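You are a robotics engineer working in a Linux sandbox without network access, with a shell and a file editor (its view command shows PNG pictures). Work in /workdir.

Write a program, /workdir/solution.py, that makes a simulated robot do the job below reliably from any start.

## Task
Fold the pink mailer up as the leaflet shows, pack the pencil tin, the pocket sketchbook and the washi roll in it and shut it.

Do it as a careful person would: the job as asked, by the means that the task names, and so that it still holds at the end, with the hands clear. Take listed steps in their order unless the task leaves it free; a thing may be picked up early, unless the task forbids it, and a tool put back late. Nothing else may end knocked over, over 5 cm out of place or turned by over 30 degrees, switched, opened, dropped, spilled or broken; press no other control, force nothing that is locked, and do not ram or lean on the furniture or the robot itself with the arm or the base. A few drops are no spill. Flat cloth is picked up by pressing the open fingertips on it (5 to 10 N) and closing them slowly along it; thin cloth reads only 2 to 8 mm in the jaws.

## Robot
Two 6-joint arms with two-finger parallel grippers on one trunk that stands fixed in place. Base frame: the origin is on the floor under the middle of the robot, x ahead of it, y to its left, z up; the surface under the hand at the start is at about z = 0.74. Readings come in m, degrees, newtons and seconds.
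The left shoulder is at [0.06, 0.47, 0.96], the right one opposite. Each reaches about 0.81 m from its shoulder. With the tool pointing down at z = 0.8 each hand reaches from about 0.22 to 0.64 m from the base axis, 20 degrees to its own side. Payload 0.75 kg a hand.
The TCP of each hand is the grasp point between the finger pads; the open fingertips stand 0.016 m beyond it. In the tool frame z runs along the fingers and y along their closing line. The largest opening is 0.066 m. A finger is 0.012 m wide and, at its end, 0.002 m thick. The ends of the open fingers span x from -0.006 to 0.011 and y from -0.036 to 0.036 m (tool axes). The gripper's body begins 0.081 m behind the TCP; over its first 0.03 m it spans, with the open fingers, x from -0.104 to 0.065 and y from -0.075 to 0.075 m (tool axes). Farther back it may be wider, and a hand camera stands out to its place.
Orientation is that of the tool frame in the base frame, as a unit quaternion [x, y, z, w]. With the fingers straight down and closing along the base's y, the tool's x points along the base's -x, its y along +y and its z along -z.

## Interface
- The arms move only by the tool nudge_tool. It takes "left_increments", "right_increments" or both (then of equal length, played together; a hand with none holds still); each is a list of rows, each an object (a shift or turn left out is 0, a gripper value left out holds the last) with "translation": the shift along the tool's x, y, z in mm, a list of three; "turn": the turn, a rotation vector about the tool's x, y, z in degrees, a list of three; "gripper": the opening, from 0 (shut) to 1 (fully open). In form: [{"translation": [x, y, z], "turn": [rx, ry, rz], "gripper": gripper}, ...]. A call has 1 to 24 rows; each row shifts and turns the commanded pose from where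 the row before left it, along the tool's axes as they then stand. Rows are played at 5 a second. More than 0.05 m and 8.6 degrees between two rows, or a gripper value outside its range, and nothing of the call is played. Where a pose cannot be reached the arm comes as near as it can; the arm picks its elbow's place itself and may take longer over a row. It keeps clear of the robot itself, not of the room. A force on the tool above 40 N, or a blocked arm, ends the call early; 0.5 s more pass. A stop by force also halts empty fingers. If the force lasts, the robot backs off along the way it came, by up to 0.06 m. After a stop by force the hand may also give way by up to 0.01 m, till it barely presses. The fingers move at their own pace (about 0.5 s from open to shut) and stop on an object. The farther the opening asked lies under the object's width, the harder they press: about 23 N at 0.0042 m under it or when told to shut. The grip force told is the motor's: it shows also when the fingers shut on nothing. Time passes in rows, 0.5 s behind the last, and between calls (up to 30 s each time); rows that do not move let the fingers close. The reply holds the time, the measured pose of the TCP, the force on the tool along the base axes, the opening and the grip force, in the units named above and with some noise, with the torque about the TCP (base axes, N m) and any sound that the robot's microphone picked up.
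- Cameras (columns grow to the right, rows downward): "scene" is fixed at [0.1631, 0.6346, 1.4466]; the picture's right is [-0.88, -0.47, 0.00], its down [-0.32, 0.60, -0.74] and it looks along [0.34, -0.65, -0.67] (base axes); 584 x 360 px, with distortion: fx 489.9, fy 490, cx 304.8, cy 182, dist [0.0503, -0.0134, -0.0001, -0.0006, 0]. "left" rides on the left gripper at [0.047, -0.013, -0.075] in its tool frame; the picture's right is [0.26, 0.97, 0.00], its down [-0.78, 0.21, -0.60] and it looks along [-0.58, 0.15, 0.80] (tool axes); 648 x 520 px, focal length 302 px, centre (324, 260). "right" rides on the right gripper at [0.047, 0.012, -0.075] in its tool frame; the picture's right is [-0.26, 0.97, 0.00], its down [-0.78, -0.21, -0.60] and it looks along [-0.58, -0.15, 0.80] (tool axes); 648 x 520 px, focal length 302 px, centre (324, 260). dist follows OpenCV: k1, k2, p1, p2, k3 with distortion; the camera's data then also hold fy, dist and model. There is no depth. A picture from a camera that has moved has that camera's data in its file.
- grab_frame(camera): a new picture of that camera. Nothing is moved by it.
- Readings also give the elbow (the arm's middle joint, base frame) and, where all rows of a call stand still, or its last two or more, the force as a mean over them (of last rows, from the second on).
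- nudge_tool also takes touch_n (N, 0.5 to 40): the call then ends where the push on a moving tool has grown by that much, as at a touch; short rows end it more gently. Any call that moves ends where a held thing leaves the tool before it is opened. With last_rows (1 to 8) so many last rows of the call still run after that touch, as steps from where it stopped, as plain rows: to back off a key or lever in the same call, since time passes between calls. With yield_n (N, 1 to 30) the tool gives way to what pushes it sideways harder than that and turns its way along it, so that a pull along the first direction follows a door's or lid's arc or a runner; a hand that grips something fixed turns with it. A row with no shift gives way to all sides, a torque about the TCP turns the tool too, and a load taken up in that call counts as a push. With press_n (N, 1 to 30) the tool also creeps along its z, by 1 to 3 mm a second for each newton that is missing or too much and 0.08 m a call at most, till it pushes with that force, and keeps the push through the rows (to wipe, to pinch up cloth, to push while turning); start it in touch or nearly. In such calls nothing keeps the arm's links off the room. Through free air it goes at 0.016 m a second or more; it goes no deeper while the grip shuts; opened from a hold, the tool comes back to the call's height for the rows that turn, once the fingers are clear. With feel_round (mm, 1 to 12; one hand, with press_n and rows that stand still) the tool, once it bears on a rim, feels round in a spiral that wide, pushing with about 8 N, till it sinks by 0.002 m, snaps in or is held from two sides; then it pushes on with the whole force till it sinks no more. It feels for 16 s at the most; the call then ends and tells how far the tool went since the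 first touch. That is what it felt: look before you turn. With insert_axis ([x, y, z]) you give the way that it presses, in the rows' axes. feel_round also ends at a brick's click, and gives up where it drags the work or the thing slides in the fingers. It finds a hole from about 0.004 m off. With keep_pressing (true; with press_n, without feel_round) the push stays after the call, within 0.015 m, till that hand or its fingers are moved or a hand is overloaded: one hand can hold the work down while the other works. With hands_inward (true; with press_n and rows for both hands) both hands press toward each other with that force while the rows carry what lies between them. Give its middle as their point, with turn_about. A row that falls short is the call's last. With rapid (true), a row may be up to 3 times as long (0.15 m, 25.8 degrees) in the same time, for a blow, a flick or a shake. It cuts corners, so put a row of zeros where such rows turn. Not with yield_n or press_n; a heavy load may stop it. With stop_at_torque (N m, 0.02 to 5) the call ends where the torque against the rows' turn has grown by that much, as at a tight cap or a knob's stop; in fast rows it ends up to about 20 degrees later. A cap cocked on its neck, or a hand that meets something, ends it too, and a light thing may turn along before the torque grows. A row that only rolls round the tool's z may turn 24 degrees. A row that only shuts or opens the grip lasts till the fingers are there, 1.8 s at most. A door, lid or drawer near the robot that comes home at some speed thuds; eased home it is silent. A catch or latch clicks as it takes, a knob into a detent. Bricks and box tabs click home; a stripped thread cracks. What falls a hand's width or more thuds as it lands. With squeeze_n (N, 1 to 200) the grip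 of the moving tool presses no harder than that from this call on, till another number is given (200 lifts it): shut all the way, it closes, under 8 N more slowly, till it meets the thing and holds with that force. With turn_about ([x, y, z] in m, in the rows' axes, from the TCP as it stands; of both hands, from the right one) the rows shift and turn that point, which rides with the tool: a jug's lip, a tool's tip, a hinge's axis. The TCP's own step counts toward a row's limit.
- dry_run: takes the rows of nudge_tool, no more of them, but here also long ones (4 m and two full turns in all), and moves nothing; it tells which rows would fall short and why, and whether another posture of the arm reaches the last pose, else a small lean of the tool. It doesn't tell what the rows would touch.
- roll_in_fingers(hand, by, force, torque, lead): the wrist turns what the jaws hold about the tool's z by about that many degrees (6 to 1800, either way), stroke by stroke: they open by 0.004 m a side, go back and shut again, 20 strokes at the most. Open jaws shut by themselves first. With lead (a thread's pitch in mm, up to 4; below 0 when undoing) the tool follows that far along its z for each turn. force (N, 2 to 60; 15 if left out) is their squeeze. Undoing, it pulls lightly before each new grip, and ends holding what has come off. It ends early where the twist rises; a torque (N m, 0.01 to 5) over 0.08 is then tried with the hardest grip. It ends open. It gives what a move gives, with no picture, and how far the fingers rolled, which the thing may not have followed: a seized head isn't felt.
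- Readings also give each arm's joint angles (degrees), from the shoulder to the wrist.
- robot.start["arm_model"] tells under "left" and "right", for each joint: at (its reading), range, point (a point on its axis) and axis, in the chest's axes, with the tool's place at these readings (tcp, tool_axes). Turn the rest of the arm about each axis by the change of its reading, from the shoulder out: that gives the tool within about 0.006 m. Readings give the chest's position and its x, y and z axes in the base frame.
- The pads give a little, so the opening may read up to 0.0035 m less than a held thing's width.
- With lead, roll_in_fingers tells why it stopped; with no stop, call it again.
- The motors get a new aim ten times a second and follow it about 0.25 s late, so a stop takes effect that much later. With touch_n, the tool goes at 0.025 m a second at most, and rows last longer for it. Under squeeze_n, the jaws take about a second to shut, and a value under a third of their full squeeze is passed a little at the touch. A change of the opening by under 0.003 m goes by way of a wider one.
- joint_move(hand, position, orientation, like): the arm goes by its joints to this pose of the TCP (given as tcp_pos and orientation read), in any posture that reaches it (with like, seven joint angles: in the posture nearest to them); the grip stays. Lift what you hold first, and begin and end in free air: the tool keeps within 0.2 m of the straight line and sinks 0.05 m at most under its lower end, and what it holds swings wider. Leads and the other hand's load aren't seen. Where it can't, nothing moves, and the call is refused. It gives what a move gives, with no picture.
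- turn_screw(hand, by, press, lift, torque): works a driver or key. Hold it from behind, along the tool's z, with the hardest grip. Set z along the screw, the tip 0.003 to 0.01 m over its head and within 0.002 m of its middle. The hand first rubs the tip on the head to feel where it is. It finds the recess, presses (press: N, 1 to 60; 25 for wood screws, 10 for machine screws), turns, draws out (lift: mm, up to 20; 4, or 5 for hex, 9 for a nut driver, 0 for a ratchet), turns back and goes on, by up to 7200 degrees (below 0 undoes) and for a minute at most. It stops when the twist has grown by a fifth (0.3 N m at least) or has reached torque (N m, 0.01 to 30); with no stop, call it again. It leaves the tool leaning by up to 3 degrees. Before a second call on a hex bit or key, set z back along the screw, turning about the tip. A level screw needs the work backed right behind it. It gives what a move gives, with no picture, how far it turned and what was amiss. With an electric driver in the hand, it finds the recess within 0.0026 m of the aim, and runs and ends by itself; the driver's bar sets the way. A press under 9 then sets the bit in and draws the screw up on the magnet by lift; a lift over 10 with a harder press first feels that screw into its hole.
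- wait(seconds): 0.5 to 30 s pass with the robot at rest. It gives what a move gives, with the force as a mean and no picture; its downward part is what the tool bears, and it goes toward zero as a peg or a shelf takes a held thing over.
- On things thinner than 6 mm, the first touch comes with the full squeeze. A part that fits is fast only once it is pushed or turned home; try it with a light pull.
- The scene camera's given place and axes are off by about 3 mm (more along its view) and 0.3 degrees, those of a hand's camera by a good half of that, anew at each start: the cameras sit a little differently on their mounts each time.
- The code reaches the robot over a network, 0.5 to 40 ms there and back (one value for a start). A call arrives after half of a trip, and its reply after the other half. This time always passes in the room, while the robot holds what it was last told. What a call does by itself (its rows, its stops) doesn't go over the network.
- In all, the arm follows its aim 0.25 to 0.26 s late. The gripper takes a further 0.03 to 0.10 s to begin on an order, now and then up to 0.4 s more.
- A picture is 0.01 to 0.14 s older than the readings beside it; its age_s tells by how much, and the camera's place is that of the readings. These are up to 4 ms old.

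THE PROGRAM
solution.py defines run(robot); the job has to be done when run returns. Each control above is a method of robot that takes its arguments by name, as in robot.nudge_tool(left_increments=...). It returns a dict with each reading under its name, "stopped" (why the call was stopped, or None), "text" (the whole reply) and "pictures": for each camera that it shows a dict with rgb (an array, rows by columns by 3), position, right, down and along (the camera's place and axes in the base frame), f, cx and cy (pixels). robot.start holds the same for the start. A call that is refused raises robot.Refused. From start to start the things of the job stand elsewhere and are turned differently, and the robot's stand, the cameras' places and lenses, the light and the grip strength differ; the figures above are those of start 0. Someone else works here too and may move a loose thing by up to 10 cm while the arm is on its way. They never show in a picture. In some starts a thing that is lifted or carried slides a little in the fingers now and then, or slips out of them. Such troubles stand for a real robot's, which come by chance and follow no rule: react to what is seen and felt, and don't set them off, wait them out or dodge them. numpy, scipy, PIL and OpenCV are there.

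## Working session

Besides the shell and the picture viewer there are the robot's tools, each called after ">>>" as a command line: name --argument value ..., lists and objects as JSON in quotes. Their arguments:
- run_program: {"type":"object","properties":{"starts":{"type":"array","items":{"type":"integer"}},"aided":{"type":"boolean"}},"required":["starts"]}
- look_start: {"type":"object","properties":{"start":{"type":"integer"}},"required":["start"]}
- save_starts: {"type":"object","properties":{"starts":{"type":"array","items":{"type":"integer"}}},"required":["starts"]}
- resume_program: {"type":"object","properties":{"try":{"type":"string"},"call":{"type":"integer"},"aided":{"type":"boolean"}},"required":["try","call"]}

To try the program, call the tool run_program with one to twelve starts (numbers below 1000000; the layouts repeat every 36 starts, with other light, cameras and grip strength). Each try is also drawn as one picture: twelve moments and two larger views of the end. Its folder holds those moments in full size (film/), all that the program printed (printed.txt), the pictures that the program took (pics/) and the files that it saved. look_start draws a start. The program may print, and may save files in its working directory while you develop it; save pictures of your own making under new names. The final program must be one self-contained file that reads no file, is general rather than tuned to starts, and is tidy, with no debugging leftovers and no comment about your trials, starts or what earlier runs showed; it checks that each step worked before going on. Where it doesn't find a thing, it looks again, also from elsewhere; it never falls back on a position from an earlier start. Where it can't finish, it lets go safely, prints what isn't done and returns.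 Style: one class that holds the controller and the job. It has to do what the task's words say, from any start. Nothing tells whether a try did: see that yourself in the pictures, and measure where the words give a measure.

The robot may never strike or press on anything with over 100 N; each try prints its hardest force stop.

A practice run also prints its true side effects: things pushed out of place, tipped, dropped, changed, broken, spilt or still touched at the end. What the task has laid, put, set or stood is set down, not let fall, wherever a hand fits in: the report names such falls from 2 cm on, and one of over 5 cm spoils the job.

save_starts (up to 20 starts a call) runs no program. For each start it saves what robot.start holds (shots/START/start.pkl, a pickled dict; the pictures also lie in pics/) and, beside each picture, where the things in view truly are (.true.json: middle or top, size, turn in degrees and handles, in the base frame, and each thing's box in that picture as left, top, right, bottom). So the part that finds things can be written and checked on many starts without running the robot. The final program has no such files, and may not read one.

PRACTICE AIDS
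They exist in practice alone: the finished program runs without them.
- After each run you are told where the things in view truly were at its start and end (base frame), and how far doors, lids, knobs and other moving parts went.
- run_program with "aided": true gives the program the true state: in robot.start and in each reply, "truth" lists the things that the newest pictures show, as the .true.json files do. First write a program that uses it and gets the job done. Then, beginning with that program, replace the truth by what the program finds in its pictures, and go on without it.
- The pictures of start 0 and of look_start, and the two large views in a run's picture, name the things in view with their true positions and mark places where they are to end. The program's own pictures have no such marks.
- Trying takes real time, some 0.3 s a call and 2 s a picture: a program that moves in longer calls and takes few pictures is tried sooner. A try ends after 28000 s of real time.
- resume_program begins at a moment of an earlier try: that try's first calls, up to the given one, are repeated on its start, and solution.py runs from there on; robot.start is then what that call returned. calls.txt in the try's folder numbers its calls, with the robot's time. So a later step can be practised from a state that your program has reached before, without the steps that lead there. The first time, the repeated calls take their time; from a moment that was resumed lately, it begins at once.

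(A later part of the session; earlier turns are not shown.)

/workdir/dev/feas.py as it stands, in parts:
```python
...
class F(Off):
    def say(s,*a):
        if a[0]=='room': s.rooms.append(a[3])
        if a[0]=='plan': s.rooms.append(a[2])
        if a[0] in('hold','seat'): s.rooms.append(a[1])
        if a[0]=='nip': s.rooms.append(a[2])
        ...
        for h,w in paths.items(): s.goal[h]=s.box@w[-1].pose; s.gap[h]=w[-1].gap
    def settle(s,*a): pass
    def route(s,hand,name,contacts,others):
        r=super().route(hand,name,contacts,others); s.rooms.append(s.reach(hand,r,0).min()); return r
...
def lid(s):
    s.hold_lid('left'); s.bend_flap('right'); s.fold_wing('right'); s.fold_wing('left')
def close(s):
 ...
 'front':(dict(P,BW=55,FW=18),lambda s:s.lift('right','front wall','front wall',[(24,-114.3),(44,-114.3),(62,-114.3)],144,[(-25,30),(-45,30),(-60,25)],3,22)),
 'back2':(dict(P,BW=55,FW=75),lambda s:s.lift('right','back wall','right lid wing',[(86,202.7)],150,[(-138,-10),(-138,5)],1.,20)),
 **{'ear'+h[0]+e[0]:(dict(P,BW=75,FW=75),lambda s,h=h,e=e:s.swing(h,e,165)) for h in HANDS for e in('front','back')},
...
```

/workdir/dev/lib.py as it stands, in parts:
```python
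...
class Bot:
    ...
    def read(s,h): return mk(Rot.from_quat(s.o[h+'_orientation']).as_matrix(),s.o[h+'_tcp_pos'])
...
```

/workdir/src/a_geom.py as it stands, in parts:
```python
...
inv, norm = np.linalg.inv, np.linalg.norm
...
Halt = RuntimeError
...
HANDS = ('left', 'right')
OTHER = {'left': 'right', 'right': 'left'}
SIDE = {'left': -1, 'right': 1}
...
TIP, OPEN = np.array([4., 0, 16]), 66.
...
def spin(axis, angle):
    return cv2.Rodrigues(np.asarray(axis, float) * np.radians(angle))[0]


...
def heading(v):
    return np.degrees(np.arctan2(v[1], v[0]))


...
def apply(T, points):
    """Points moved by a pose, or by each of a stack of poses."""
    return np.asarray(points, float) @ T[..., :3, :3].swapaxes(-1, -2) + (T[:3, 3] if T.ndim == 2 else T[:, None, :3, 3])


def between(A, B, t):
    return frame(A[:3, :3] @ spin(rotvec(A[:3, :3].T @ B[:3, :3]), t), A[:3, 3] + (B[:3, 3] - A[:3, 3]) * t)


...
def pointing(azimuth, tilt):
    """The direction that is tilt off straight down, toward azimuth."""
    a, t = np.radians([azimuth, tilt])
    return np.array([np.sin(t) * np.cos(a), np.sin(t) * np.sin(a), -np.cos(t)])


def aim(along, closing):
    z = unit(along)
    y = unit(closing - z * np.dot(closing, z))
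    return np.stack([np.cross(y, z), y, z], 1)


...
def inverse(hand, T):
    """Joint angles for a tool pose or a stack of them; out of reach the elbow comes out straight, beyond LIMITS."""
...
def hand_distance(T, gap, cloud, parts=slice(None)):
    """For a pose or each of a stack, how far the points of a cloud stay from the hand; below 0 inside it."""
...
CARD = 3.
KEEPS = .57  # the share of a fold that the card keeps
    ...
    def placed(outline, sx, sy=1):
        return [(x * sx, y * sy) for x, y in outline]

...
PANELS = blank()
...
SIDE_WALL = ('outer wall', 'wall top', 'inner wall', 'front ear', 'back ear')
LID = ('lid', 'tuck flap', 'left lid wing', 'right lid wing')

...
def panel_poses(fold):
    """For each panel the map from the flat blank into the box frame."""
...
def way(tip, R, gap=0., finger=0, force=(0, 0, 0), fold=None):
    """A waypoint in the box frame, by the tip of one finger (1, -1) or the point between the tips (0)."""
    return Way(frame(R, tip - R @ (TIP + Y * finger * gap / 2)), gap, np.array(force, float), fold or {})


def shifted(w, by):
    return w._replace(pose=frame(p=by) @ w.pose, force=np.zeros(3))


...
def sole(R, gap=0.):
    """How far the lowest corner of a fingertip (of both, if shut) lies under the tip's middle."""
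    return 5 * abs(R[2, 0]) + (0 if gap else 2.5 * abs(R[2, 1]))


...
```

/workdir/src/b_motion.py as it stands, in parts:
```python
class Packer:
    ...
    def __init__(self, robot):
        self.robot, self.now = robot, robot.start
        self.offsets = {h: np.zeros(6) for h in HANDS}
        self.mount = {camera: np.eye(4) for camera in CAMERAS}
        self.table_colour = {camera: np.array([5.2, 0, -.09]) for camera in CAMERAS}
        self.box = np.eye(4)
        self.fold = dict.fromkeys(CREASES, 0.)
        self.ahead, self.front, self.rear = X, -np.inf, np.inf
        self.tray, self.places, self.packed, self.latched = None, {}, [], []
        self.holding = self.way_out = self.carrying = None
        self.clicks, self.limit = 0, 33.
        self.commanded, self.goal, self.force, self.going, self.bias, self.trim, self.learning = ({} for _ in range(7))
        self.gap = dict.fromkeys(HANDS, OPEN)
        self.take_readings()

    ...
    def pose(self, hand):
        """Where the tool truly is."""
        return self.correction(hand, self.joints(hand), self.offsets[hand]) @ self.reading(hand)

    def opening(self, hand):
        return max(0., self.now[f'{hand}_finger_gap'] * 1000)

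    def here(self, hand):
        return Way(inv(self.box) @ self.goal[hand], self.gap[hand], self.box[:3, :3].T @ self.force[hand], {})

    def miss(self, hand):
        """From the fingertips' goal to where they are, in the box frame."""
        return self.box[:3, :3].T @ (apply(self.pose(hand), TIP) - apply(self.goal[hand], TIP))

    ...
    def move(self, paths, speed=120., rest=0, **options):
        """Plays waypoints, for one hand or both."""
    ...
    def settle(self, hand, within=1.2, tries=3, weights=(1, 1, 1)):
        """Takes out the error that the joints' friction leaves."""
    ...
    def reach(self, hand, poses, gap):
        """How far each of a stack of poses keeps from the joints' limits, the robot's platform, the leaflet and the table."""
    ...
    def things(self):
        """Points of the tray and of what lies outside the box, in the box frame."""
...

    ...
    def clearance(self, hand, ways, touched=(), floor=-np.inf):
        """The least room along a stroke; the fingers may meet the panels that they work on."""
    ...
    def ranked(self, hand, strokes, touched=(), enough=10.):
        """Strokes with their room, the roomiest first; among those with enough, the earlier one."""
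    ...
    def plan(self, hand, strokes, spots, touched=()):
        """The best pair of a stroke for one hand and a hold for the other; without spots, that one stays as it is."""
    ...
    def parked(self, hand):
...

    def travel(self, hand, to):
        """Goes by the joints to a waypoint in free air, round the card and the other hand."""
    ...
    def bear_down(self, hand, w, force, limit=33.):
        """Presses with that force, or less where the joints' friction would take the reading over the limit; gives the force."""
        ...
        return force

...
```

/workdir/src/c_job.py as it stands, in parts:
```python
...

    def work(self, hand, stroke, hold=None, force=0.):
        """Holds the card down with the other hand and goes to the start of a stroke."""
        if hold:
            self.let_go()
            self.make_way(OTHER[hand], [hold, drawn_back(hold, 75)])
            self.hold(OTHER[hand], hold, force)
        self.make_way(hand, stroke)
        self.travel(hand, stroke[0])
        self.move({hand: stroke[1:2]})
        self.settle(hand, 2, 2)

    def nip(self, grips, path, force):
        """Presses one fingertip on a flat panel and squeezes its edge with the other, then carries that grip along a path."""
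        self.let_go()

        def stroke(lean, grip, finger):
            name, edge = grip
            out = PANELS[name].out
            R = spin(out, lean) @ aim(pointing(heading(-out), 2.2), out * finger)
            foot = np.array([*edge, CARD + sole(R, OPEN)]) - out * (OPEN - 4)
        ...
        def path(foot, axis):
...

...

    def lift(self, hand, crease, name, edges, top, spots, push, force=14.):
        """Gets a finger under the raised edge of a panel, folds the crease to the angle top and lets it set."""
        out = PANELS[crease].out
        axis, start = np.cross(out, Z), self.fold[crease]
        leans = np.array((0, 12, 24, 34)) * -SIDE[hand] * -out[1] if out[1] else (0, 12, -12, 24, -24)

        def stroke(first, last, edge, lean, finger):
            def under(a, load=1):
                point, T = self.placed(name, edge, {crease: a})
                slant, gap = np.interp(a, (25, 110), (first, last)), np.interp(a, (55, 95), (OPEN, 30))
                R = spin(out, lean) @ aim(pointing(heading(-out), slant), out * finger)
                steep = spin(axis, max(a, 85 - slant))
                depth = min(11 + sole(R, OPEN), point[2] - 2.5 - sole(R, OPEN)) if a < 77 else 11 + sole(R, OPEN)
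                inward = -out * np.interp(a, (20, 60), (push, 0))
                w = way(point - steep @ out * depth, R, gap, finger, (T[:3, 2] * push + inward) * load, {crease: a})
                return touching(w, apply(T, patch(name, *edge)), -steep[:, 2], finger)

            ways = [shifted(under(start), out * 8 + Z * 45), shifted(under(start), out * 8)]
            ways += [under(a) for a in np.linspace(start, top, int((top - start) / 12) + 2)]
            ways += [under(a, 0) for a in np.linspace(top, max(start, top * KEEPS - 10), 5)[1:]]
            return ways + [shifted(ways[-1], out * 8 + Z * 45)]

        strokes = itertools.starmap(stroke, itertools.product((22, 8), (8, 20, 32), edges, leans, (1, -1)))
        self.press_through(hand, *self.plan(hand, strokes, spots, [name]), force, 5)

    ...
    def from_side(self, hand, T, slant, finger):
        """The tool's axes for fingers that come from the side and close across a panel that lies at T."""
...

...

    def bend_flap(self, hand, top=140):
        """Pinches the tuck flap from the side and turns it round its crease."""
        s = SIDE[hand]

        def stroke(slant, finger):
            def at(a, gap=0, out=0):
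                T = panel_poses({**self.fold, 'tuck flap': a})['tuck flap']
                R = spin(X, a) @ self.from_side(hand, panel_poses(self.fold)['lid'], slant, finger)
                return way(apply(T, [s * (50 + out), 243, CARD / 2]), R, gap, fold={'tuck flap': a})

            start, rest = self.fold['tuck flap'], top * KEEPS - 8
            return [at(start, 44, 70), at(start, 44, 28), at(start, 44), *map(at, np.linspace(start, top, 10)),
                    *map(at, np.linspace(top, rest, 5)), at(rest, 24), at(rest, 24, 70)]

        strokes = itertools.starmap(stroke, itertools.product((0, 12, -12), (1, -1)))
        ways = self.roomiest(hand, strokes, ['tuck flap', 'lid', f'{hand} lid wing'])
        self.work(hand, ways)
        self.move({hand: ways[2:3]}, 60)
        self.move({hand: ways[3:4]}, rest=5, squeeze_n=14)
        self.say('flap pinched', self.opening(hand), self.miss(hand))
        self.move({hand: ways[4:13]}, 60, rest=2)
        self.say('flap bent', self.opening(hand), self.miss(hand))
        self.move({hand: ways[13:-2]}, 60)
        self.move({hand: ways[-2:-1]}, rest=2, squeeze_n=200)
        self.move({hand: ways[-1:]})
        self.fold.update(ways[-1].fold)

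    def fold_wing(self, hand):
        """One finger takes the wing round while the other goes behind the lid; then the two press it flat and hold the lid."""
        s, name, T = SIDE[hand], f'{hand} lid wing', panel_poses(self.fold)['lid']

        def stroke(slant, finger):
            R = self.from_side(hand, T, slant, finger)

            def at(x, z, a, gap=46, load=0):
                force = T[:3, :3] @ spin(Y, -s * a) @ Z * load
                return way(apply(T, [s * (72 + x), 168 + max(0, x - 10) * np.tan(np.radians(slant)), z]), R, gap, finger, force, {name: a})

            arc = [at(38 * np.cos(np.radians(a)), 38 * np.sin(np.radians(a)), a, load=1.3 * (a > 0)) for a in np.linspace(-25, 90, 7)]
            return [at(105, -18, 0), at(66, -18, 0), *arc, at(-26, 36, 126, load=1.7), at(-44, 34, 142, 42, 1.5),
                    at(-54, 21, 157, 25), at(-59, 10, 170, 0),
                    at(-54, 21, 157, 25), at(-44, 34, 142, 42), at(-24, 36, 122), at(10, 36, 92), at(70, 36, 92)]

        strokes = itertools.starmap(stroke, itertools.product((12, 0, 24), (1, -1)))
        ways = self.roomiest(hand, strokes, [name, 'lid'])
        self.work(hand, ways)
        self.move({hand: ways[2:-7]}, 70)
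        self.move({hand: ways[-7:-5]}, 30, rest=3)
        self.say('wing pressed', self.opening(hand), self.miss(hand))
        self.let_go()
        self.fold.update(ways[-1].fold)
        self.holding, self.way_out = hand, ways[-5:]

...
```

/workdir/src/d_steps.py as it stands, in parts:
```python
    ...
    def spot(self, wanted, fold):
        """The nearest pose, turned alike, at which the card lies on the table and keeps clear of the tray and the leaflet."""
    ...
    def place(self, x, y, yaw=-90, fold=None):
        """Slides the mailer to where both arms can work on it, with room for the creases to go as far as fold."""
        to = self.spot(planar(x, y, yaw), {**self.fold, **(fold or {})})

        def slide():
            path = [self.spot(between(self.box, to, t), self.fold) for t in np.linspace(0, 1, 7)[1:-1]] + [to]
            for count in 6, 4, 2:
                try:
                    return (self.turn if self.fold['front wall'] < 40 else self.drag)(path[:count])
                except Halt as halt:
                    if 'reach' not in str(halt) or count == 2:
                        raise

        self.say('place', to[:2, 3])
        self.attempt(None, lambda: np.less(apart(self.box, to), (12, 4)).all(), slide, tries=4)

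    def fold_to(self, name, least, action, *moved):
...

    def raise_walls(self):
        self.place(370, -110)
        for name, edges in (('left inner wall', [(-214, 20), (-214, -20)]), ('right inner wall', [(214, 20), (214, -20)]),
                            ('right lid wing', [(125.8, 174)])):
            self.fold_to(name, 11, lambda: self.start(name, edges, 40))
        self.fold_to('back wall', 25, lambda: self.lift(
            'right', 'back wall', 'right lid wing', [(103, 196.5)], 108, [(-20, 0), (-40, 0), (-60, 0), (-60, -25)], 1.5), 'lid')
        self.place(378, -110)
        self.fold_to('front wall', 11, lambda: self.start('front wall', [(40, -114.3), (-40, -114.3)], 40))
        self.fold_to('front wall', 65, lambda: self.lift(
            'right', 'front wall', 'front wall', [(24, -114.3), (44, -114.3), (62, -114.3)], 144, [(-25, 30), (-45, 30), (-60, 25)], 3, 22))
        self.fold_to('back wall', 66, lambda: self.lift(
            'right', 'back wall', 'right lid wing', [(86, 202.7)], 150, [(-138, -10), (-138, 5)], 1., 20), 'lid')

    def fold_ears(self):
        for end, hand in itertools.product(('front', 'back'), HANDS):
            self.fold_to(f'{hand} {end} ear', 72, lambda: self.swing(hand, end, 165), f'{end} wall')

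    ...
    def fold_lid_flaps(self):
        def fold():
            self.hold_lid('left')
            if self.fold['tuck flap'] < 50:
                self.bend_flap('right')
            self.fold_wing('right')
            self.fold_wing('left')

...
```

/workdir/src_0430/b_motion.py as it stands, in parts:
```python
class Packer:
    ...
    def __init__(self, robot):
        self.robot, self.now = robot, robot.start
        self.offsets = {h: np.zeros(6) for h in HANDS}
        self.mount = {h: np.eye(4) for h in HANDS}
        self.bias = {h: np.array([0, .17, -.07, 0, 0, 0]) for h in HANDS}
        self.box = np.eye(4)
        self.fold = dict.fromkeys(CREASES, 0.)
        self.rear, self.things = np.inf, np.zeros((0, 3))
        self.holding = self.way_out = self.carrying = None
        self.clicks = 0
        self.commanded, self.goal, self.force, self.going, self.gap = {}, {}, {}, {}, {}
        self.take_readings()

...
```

```bash
cd /workdir; python - <<'EOF'
p='src/c_job.py'; s=open(p).read()
old=s[s.index("    def nip(self"):s.index("    def lift(self")]
new='''    def start(self, name, top=44):
        """Presses one fingertip on a flat panel, squeezes its edge with the other and turns it up till it keeps a little of the fold."""
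        out = PANELS[name].out
        axis = np.cross(out, Z)

        def stroke(lean, edge, finger):
            R = spin(out, lean) @ aim(pointing(heading(-out), 2.2), out * finger)
            foot = np.array([*edge, CARD + sole(R, OPEN)]) - out * (OPEN - 4)
            down = way(foot, R, OPEN, -finger)
            turned = [way(foot, spin(axis, a) @ R, OPEN - 4, -finger, fold={name: a})
                      for a in (0, .8, 2.3, 3.8, *top * np.array([.25, .5, .75, 1, .8, .55]))]
            return [shifted(down, Z * 45), shifted(down, Z * 6), down, *turned, shifted(turned[-1], Z * 60)]

        strokes = list(itertools.starmap(stroke, itertools.product((0, 10, -10, 20, -20, 30, -30, 40, -40), EDGES[name], (1, -1))))
        options = [(*rated, hand) for hand in HANDS for rated in self.ranked(hand, strokes, [name])[:1]]
        if not options:
            raise Halt(f'the {name} is out of reach')
        room, ways, hand = max(options, key=lambda option: option[0] - np.degrees(np.arccos(-option[1][0].pose[2, 2])) / 8)
        self.say('nip', hand, room, ways[0].pose[:3, 2] * 100)
        self.work(hand, ways, weights=(1, 1, 0))
        press = self.bear_down(hand, ways[2], 20)
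        shut, *turned = [w._replace(gap=40, force=-press * Z) for w in ways[3:-1]]
        self.move({hand: [shut]}, rest=5, squeeze_n=12)
        self.say('closed', press, self.opening(hand), self.miss(hand))
        if self.opening(hand) > 50:
            self.move({hand: turned}, 50)
            self.fold[name] = top * KEEPS - 8
        self.say('carried', press, self.opening(hand), self.miss(hand))
        w = self.here(hand)._replace(gap=OPEN)
        self.move({hand: [w, shifted(w, 0)]}, rest=2, squeeze_n=200)
        self.move({hand: [shifted(w, 60 * Z)]})

    def slide(self, path):
        """Pinches a raised flap and slides the mailer by it through these poses, as far as the arm reaches."""
        def stroke(name, top, edge, lean, finger):
            out, rest = PANELS[name].out, self.fold[name]

            def at(a, gap, back=0.):
                point, T = self.placed(name, edge, {name: a})
                R = spin(np.cross(out, Z), max(0, 42 - a)) @ T[:3, :3] @ aim(spin(Z, lean) @ -out, Z * finger)
                clear = np.interp(a, (25, 42), (0, gap / 2)) - (0 if gap else CARD / 2)
                return way(point + R[:, 2] * depth - T[:3, 2] * clear + T[:3, :3] @ out * back, R, gap, -finger, fold={name: a})

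            depth = min(20, (self.placed(name, edge, {})[0][2] - 3 - abs(lean) / 10) / np.sin(np.radians(46)))
            held = [shifted(at(a, 0), 2 * Z) for a in np.linspace(max(rest, 42), max(rest, top), 3)]
            after = max(rest, top * KEEPS - 6)
            return ([shifted(at(rest, 30, depth + 14), 45 * Z), at(rest, 30, depth + 14), at(rest, 30), *held],
                    [shifted(at(max(after, 42), 0), 2 * Z), at(after, 30), at(after, 30, depth + 14), shifted(at(after, 30, depth + 14), 45 * Z)])

        def carried(w, pose):
            return w._replace(pose=inv(self.box) @ pose @ w.pose)

        flaps = [name for name in ('front wall', 'right inner wall', 'left inner wall')
                 if self.fold[name] > 9 and (name == 'front wall' or self.fold[name.replace('inner', 'outer')] < 15)]
        best = 0, 0
        for name, top, lean in itertools.product(flaps, (42, 66, 90), (0, 18, -18, 32, -32)):
            for edge, hand, finger in itertools.product(EDGES[name], HANDS[::-1], (1, -1)):
                there, away = stroke(name, top, edge, lean, finger)
                poses = np.array([carried(w, pose).pose for pose in path for w in (there[-1], away[0], away[-1])])
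                rooms = np.minimum(self.reach(hand, poses, 30), hand_distance(poses, 30, self.things())).reshape(-1, 3).min(1)
                swings = np.abs(np.diff(inverse(hand, self.box @ np.array([there[-1].pose, *poses[::3]])), axis=0)).max(1)
                count = np.cumprod((rooms > 0) & (swings < 90)).sum()
                if count and (count, min(rooms[:count].min(), 6)) > best[:2]:
                    room = min(rooms[:count].min(), 6, self.clearance(hand, there, [name]))
                    if room > -3 and (count, room) > best[:2]:
                        best = count, room, hand, there, away
            if best[:2] == (len(path), 6):
                break
        if not best[0]:
            raise Halt('no flap to slide the mailer by')
        count, room, hand, there, away = best
        self.say('slide', hand, count, room, there[-1].fold, there[-1].pose[:3, 2] * 100)
        self.travel(OTHER[hand], self.parked(OTHER[hand]))
        self.work(hand, there)
        self.move({hand: there[2:3]}, 60)
        self.move({hand: there[3:4]}, 35, rest=4)
        self.say('pinched', self.opening(hand), self.miss(hand))
        self.move({hand: there[4:] + [carried(there[-1], pose) for pose in path[:count]]}, 80, rest=1)
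        self.box = path[count - 1]
        self.move({hand: away[:2]}, 50, rest=1)
        self.move({hand: away[2:]})
        self.fold.update(away[-1].fold)

'''
s=s.replace(old,new)
s=s.replace("def work(self, hand, stroke, hold=None, force=0.):","def work(self, hand, stroke, hold=None, force=0., weights=(1, 1, 1)):").replace("""        self.move({hand: stroke[1:2]})
        self.settle(hand, 2, 2)""","""        self.move({hand: stroke[1:2]})
        self.settle(hand, 1.5, 2, weights)""")
old=s[s.index("    def bend_flap(self"):s.index("    def fold_wing(self")]
new='''    def bend(self, hand, crease, name, ys, top, spots=()):
        """Pinches a panel from the side and turns it round a crease."""
        s, start, rest = SIDE[hand], self.fold[crease], top * KEEPS - 8

        def stroke(slant, y, finger):
            def at(a, gap=0, back=0):
                T = panel_poses({**self.fold, crease: a})[name]
                R = self.from_side(hand, T, slant, finger)
                return way(apply(T, [50 * s, y, CARD / 2]) - back * R[:, 2], R, gap, fold={crease: a})

            clear = 28 if name == 'tuck flap' else 85
            return [at(start, 44, clear + 40), at(start, 44, clear), at(start, 44), *map(at, np.linspace(start, top, 10)),
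                    *map(at, np.linspace(top, rest, 5)), at(rest, 36), at(rest, 36, clear + 30)]

        strokes = itertools.starmap(stroke, itertools.product((0, 12, -12, 24, 36), ys, (1, -1)))
        ways, hold = self.plan(hand, strokes, spots, [name, 'lid', f'{hand} lid wing'])
        self.work(hand, ways, hold, 18)
        self.move({hand: ways[2:3]}, 60)
        self.move({hand: ways[3:4]}, rest=5, squeeze_n=14)
        self.say('pinched', self.opening(hand), self.miss(hand))
        self.move({hand: ways[4:13]}, 80, rest=2)
        self.say('bent', self.opening(hand), self.miss(hand))
        self.move({hand: ways[13:-2]}, 80)
        self.move({hand: ways[-2:-1]}, rest=2, squeeze_n=200)
        self.move({hand: ways[-1:]})
        self.fold.update(ways[-1].fold)

'''
s=s.replace(old,new)
open(p,'w').write(s)

p='src/a_geom.py'; s=open(p).read()
s=s.replace("""LID = ('lid',""","""EDGES = {'front wall': [(30, -114.3), (-30, -114.3)], 'right lid wing': [(125.8, 174)],
         **{f'{side} inner wall': [(214 * s, 0), (214 * s, 22), (214 * s, -22)] for side, s in SIDE.items()}}  # where flaps are taken
LID = ('lid',""")
open(p,'w').write(s)

p='src/d_steps.py'; s=open(p).read()
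old=s[s.index("        def slide():"):s.index("        self.say('place'")]
s=s.replace(old,"""        def slide():
            self.slide([self.spot(between(self.box, to, t), self.fold) for t in np.linspace(0, 1, 7)[1:-1]] + [to])

""")
s=s.replace("(12, 4)).all(), slide, tries=4)","(12, 4)).all(), slide, *[name for name in EDGES if self.fold[name] > 9], tries=4)")
old=s[s.index("    def raise_walls(self):"):s.index("    def fold_ears")]
s=s.replace(old,"""    def start_fold(self, name):
        self.fold_to(name, 11, lambda: self.start(name))

    def raise_walls(self):
        self.start_fold(min(('right inner wall', 'front wall', 'left inner wall'), key=lambda name: (self.box[:3, :3] @ PANELS[name].out) @ [.2, 1, 0]))
        self.place(370, -110)
        for name in 'right inner wall', 'left inner wall', 'right lid wing':
            self.start_fold(name)
        self.fold_to('back wall', 30, lambda: self.lift(
            'right', 'back wall', 'right lid wing', [(103, 196.5)], 108, [(-20, 0), (-40, 0), (-60, 0), (-60, -25)], 1.5), 'lid')
        self.place(378, -110)
        self.start_fold('front wall')
        self.fold_to('front wall', 65, lambda: self.lift(
            'right', 'front wall', 'front wall', [(24, -114.3), (44, -114.3), (62, -114.3)], 144, [(-25, 30), (-45, 30), (-60, 25)], 3, 22))
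        self.fold_to('back wall', 64, lambda: self.bend('right', 'back wall', 'lid', (175, 190), 142, [(-138, -10), (-138, 5)]), 'lid')

""")
s=s.replace("self.bend_flap('right')","self.bend('right', 'tuck flap', 'tuck flap', [243], 140)")
open(p,'w').write(s)

p='src/b_motion.py'; s=open(p).read()
s=s.replace("self.clicks, self.limit = 0, 33.","self.clicks = 0")
open(p,'w').write(s)

p='dev/feas.py'; s=open(p).read()
s=s.replace("s.bend_flap('right')","s.bend('right','tuck flap','tuck flap',[243],140)")
import re
s=re.sub(r"s\.start\(('[a-z ]+'),\[.*?\],40\)",r"s.start(\1)",s)
s=s.replace("s.lift('right','back wall','right lid wing',[(86,202.7)],150,[(-138,-10),(-138,5)],1.,20)","s.bend('right','back wall','lid',(175,190),142,[(-138,-10),(-138,5)])").replace("'back2':(dict(P,BW=55,FW=75)","'back2':(dict(P,BW=38,L=6,FW=72)")
s=s.replace("    def settle(s,*a): pass","    def settle(s,*a): pass\n    def opening(s,h): return 60")
open(p,'w').write(s)
EOF
cd dev; python feas.py nipL,nipR,nipW,back1,nipF,front,back2 "[(378,-110,-90),(378,-160,-90),(378,-200,-90),(378,-220,-100),(330,-110,-90),(290,-170,-90)]"
```

```text
['nipL', 'nipR', 'nipW', 'back1', 'nipF', 'front', 'back2'] ['0.2', '0.2', '0.1', '1.4', '0.2', '2.1', '0.4']
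378 -110 -90 : 8 | 10 | 8 | 5 | 10 | 5 | 2
378 -160 -90 : 6 | 10 | 9 | 5 | 10 | 4 | -2
378 -200 -90 : 10 | 10 | 10 | 5 | 10 | 2 | -4
378 -220 -100 : 10 | 10 | 10 | 5 | 10 | -4 | -4
330 -110 -90 : 8 | 10 | 9 | 5 | X | X | X
290 -170 -90 : 10 | 10 | 10 | 1 | X | X | X
```

```bash
cd /workdir; wc -l src/* dev/harness.py; cat src/a_geom.py
```

```text
  343 src/a_geom.py
  288 src/a_vision.py
  331 src/b_motion.py
  167 src/b_sight.py
  473 src/c_job.py
  135 src/d_steps.py
   94 dev/harness.py
 1831 total
"""Folds the roll-end mailer, packs it and shuts it. Lengths are in mm, angles in degrees, forces in N.

Box frame: origin under the middle of the base, x to the right side wall, y to the lid, z up.
"""
import functools
import itertools
import re
from collections import namedtuple

import cv2
import numpy as np
from scipy.optimize import least_squares
from scipy.spatial import ConvexHull
from scipy.spatial.transform import Rotation

inv, norm = np.linalg.inv, np.linalg.norm
X, Y, Z = np.eye(3)
Halt = RuntimeError

# ---------------------------------------------------------------- the robot

HANDS = ('left', 'right')
OTHER = {'left': 'right', 'right': 'left'}
SIDE = {'left': -1, 'right': 1}
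SHOULDER = {'left': np.array([60., 470, 960]), 'right': np.array([60., -470, 960])}
SENSE = {'left': np.array([-1., 1, 1, -1, 1, -1]), 'right': np.ones(6)}
UPPER_ARM, BEND, FOREARM, HAND = np.hypot(300, 60), np.arctan2(60, 300), 300., 199.7
LIMITS = np.array([[-170, -100, 36, -168, 14, -170], [170, 68, 172, 168, 102, 170]], float)
DEAD_BAND = np.array([.1, .81, .39, .14, .15, .17])
STIFFNESS = np.array([1150, 4600, 4000, 900, 1100, 200.])  # N mm a degree
TIP, OPEN = np.array([4., 0, 16]), 66.
TABLE, PLATFORM = 740., (170., 833.)


def unit(v):
    return np.asarray(v, float) / norm(v)


def spin(axis, angle):
    return cv2.Rodrigues(np.asarray(axis, float) * np.radians(angle))[0]


def rotvec(R):
    return Rotation.from_matrix(R).as_rotvec(degrees=True)


def frame(R=np.eye(3), p=0):
    T = np.eye(4)
    T[:3, :3], T[:3, 3] = R, p
    return T


def planar(x, y, yaw, z=TABLE):
    return frame(spin(Z, yaw), [x, y, z])


def heading(v):
    return np.degrees(np.arctan2(v[1], v[0]))


def wrap(angle, period=360):
    return (angle + period / 2) % period - period / 2


def apply(T, points):
    """Points moved by a pose, or by each of a stack of poses."""
    return np.asarray(points, float) @ T[..., :3, :3].swapaxes(-1, -2) + (T[:3, 3] if T.ndim == 2 else T[:, None, :3, 3])


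def between(A, B, t):
    return frame(A[:3, :3] @ spin(rotvec(A[:3, :3].T @ B[:3, :3]), t), A[:3, 3] + (B[:3, 3] - A[:3, 3]) * t)


def apart(A, B):
    """Distance and angle between two poses."""
    return norm(A[:3, 3] - B[:3, 3]), np.degrees(np.arccos(np.clip((np.sum(A[:3, :3] * B[:3, :3]) - 1) / 2, -1, 1)))


def pointing(azimuth, tilt):
    """The direction that is tilt off straight down, toward azimuth."""
    a, t = np.radians([azimuth, tilt])
    return np.array([np.sin(t) * np.cos(a), np.sin(t) * np.sin(a), -np.cos(t)])


def aim(along, closing):
    z = unit(along)
    y = unit(closing - z * np.dot(closing, z))
    return np.stack([np.cross(y, z), y, z], 1)


def basic(k, angle):
    R = np.eye(3)
    i, j = (k + 1) % 3, (k + 2) % 3
    R[i, i] = R[j, j] = np.cos(angle)
    R[j, i] = np.sin(angle)
    R[i, j] = -R[j, i]
    return R


def chain(hand, q):
    """Joint axes, a point on each, and the tool's pose."""
    a = np.radians(q) * SENSE[hand]
    turret = basic(2, a[0])
    elbow = SHOULDER[hand] + turret @ basic(1, a[1]) @ [60, 0, 300]
    fore = turret @ basic(1, a[1] + a[2] - np.pi / 2)
    wrist = elbow + fore[:, 0] * FOREARM
    rolled = fore @ basic(0, a[3])
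    last = rolled @ basic(1, a[4]) @ basic(0, a[5])
    axes = np.array([Z, turret[:, 1], turret[:, 1], fore[:, 0], rolled[:, 1], last[:, 0]]) * SENSE[hand][:, None]
    points = np.array([SHOULDER[hand], SHOULDER[hand], elbow, wrist, wrist, wrist])
    return axes, points, frame(last @ basic(1, np.pi / 2), wrist + last[:, 0] * HAND)


def forward(hand, q):
    return chain(hand, q)[2]


def inverse(hand, T):
    """Joint angles for a tool pose or a stack of them; out of reach the elbow comes out straight, beyond LIMITS."""
    x, y, z, p = T[..., :3, :].T
    w = (p.T - z.T * HAND - SHOULDER[hand]).T
    bend = np.arccos(np.clip(((w * w).sum(0) - UPPER_ARM ** 2 - FOREARM ** 2) / (2 * UPPER_ARM * FOREARM), -1, 1))
    a0, a2 = np.arctan2(w[1], w[0]), bend + BEND
    a1 = (np.arctan2(np.hypot(w[0], w[1]), w[2]) - BEND
          - np.arctan2(FOREARM * np.sin(bend), UPPER_ARM + FOREARM * np.cos(bend)))

    def along_forearm(v, pitch=a1 + a2):
        return (v[0] * np.cos(a0) + v[1] * np.sin(a0)) * np.sin(pitch) + v[2] * np.cos(pitch)

    wrist = (np.arctan2(z[1] * np.cos(a0) - z[0] * np.sin(a0), along_forearm(z, a1 + a2 + np.pi / 2)),
             np.arccos(np.clip(along_forearm(z), -1, 1)), np.arctan2(along_forearm(y), -along_forearm(x)))
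    return np.degrees([a0, a1, a2, *wrist]).T * SENSE[hand]


def tip_jacobian(hand, q):
    axes, points, T = chain(hand, q)
    return np.cross(axes, apply(T, TIP) - points).T


def sag(hand, q):
    """How far the joints give way under the part of the arm's weight that the motors leave to them."""
    axes, points, T = chain(hand, q)
    moments = 8.8 * (points[2] - points) * (np.arange(6) < 2)[:, None] + 4.6 * (points[3] - points) + 1.4 * (T[:3, 3] - points)
    return -np.cross(axes, moments)[:, 2] / STIFFNESS


def corners(xs, ys, zs):
    return np.array(list(itertools.product(xs, ys, zs)), float)


@functools.lru_cache(None)
def gripper(gap):
    """The hand as convex parts, the two fingers first: for each its planes and points along its edges."""
    g = gap / 2
    shapes = [np.r_[corners((-1.5, 9.5), (s * g, s * (g + 2.5)), (16,)),
                    corners((-27, 29), (s * (g + 4), s * (g + 25)), (-45, -72))] for s in (1, -1)]
    shapes += [corners((-26, 28), (-75, 75), (-99, -73)), corners((-34, 34), (-32, 32), (-230, -80)),
               corners((-110, -35), (-24, 24), (-137, -95)), corners((30, 63), (-26, 26), (-97, -68))]
    parts = []
    for shape in shapes:
        planes = np.unique(ConvexHull(shape).equations.round(5), axis=0)
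        lies = np.abs(shape @ planes[:, :3].T + planes[:, 3]) < .01
        edges = [np.linspace(shape[i], shape[j], int(norm(shape[i] - shape[j]) / 16) + 2)
                 for i, j in itertools.combinations(range(len(shape)), 2) if (lies[i] & lies[j]).sum() >= 2]
        parts.append((planes, np.unique(np.concatenate(edges).round(2), axis=0)))
    return parts


FINGERS, BODY = slice(2), slice(2, None)


def hand_points(T, gap, parts=slice(None)):
    return apply(T, np.concatenate([points for _, points in gripper(round(gap))[parts]]))


def hand_distance(T, gap, cloud, parts=slice(None)):
    """For a pose or each of a stack, how far the points of a cloud stay from the hand; below 0 inside it."""
    if T.ndim == 2:
        return hand_distance(T[None], gap, cloud, parts)[0]
    if not len(T):
        return np.zeros(0)
    if len(T) > 64:
        return np.concatenate([hand_distance(T[i:i + 64], gap, cloud, parts) for i in range(0, len(T), 64)])
    back, least = inv(T), np.full(len(T), 40.)
    for planes, points in gripper(round(gap))[parts]:
        span = apply(T, points[::3]).reshape(-1, 3)
        near = cloud[((cloud > span.min(0) - 55) & (cloud < span.max(0) + 55)).all(1)]
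        heights = (planes @ back).astype(np.float32) @ np.c_[near, np.ones(len(near))].T.astype(np.float32)
        least = np.minimum(least, heights.max(1).min(1, initial=40))
    return least


def thinned(cloud, cell):
    return cloud[np.unique((cloud / cell).round() @ [1e6, 1e3, 1], return_index=True)[1]]


# ---------------------------------------------------------------- the mailer

Panel = namedtuple('Panel', 'parent hinge out outline')
CARD = 3.
KEEPS = .57  # the share of a fold that the card keeps


def blank():
    """The panels of the flat blank: parent, a point of the crease, the way out from it, and the outline."""
    def both(half):
        return half + [(-x, y) for x, y in half[::-1]]

    def placed(outline, sx, sy=1):
        return [(x * sx, y * sy) for x, y in outline]

    ear = [(80, 54.5), (123, 54.5), (127.1, 58), (127.1, 96.3), (102.7, 110.7), (80, 112.4)]
    wing = [(72, 116), (84, 119.3), (97.3, 126.6), (112.4, 140.7), (125.8, 159), (125.8, 188.3), (72, 207.7)]
    panels = {'base': (None, (0, 0), Y, both([(83.2, -51.5), (83.2, 51.5)])),
              'front wall': ('base', (0, -51.5), -Y, both([(80, -51.5), (80, -114.3)])),
              'back wall': ('base', (0, 51.5), Y, both([(80, 51.5), (80, 114.6)])),
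              'lid': ('back wall', (0, 114.6), Y, both([(72, 114.6), (72, 214.4)])),
              'tuck flap': ('lid', (0, 214.4), Y, both([(67.3, 214.4), (67.3, 252), (64.4, 261), (57.7, 267.3), (49, 270.5)]))}
    for side, s in SIDE.items():
        for name, parent, x, outline in (
                ('front ear', 'front wall', 80, placed(ear, s, -1)),
                ('back ear', 'back wall', 80, placed(ear, s)),
                ('lid wing', 'lid', 72, placed(wing, s)),
                ('outer wall', 'base', 83.2, placed([(83.2, -53), (146.4, -53), (146.4, 53), (83.2, 53)], s)),
                ('wall top', f'{side} outer wall', 146.4, placed([(146.4, -48.5), (153.1, -48.7), (153.1, 48.7), (146.4, 48.5)], s)),
                ('inner wall', f'{side} wall top', 153.1, placed([(153.1, -48.7), (214, -45.9), (214, 45.9), (153.1, 48.7)], s))):
            panels[f'{side} {name}'] = (parent, (x * s, 0), X * s, outline)
    return {name: Panel(parent, np.array([*hinge, CARD / 2]), out, np.array(outline, float))
            for name, (parent, hinge, out, outline) in panels.items()}


PANELS = blank()
CREASES = list(PANELS)[1:]
SIDE_WALL = ('outer wall', 'wall top', 'inner wall', 'front ear', 'back ear')
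EDGES = {'front wall': [(30, -114.3), (-30, -114.3)], 'right lid wing': [(125.8, 174)],
         **{f'{side} inner wall': [(214 * s, 0), (214 * s, 22), (214 * s, -22)] for side, s in SIDE.items()}}  # where flaps are taken
LID = ('lid', 'tuck flap', 'left lid wing', 'right lid wing')


def by_fold(function):
    """Remembers what a function gave for the latest crease angles."""
    cached = functools.lru_cache(400)(lambda angles, *more: function(dict(zip(CREASES, angles)), *more))
    return lambda fold, *more: cached(tuple(fold[name] for name in CREASES), *more)


@by_fold
def panel_poses(fold):
    """For each panel the map from the flat blank into the box frame."""
    poses = {'base': np.eye(4)}
    for name in CREASES:
        panel = PANELS[name]
        R = spin((panel.out[1], -panel.out[0], 0), fold[name])
        poses[name] = poses[panel.parent] @ frame(R, panel.hinge - R @ panel.hinge)
    return poses


@functools.lru_cache(None)
def panel_points(name):
    outline = PANELS[name].outline
    rim = [np.linspace(a, b, int(norm(a - b) / 5) + 2)[:-1] for a, b in zip(outline, np.roll(outline, -1, 0))]
    grid = corners(*[np.arange(lo, hi, 11) for lo, hi in zip(outline.min(0), outline.max(0))], [1])
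    points = np.concatenate(rim + [grid[(grid @ ConvexHull(outline).equations.T).max(1) < -3, :2]])
    return np.c_[points, np.full(len(points), CARD / 2)]


@by_fold
def card_points(fold, without=()):
    """Points of the panels that stand clear of the table."""
    poses = panel_poses(fold)
    points = np.concatenate([apply(poses[name], panel_points(name)) for name in CREASES if name not in without])
    return points[points[:, 2] > 5]


def widened(cloud, by):
    """A cloud with a margin, which may differ from point to point."""
    return np.concatenate([cloud + step * by for step in np.r_[np.eye(3), -np.eye(3)]])


@by_fold
def card_shell(fold):
    """The panels with a margin that grows with the height, as the doubt about their place does."""
    points = card_points(fold)
    return thinned(np.r_[points, widened(points, np.clip(points[:, 2:] / 5 - 10, 0, 14))], 7)


Way = namedtuple('Way', 'pose gap force fold')


def way(tip, R, gap=0., finger=0, force=(0, 0, 0), fold=None):
    """A waypoint in the box frame, by the tip of one finger (1, -1) or the point between the tips (0)."""
    return Way(frame(R, tip - R @ (TIP + Y * finger * gap / 2)), gap, np.array(force, float), fold or {})


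def shifted(w, by):
    return w._replace(pose=frame(p=by) @ w.pose, force=np.zeros(3))


def drawn_back(w, far):
    return shifted(w, unit(Z - w.pose[:3, 2]) * far)


TURNS = np.array([frame(aim(pointing(azimuth, tilt), spin(Z, azimuth + roll) @ X))
                  for tilt, azimuth, roll in itertools.product(range(10, 65, 9), range(0, 360, 12), range(0, 360, 30))])

SKIN = np.concatenate([np.linspace((x0, y * 2.5, 16), (x1, y * 29, -45), 30) for x0, x1 in ((-1.5, -27), (9.5, 29)) for y in (1, -1)])


def against(name, T, point, spread):
    """The poses in which shut fingers touch the outer face of a panel that lies at T, or its edge, near a point of it."""
    local = frame(T[:3, :3].T) @ TURNS
    local = local[local[:, 2, 2] > -.05]
    local[:, :3, 3] = [*point, 0] - local[:, :3, :3] @ TIP
    skin, sides = apply(local, SKIN), ConvexHull(PANELS[name].outline).equations
    height = np.where((skin[..., :2] @ sides[:, :2].T + sides[:, 2]).max(2) < 0, skin[..., 2], -np.inf)
    local[:, 2, 3] -= height.max(1)
    return T @ local[norm(skin[np.arange(len(skin)), height.argmax(1), :2] - point, axis=1) < spread]


def sole(R, gap=0.):
    """How far the lowest corner of a fingertip (of both, if shut) lies under the tip's middle."""
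    return 5 * abs(R[2, 0]) + (0 if gap else 2.5 * abs(R[2, 1]))


@functools.lru_cache(None)
def patch(name, x, y):
    """Dense points of a panel's outer face round one of its points."""
    outline = PANELS[name].outline
    rim = [np.linspace(a, b, int(norm(a - b) / 1.5) + 2) for a, b in zip(outline, np.roll(outline, -1, 0))]
    grid = corners(*[np.arange(-21, 22, 1.5) + c for c in (x, y)], [1])
    points = np.concatenate(rim + [grid[(grid @ ConvexHull(outline).equations.T).max(1) < 0, :2]])
    return np.c_[points, np.zeros(len(points))]


def touching(w, cloud, away, finger=0):
    """The waypoint moved along away till its finger (0: both) just touches the cloud."""
    local, along = (cloud - w.pose[:3, 3]) @ w.pose[:3, :3], away @ w.pose[:3, :3]
    shifts = []
    for planes, _ in gripper(round(w.gap))[{1: slice(1), -1: slice(1, 2), 0: FINGERS}[finger]]:
        rate = planes[:, :3] @ along + 1e-9
        t = (local @ planes[:, :3].T + planes[:, 3]) / rate
        enter, leave = t[:, rate > 0].max(1), t[:, rate < 0].min(1)
        shifts += list(leave[enter <= leave])
    return w._replace(pose=frame(p=away * max(shifts, default=0)) @ w.pose)
```

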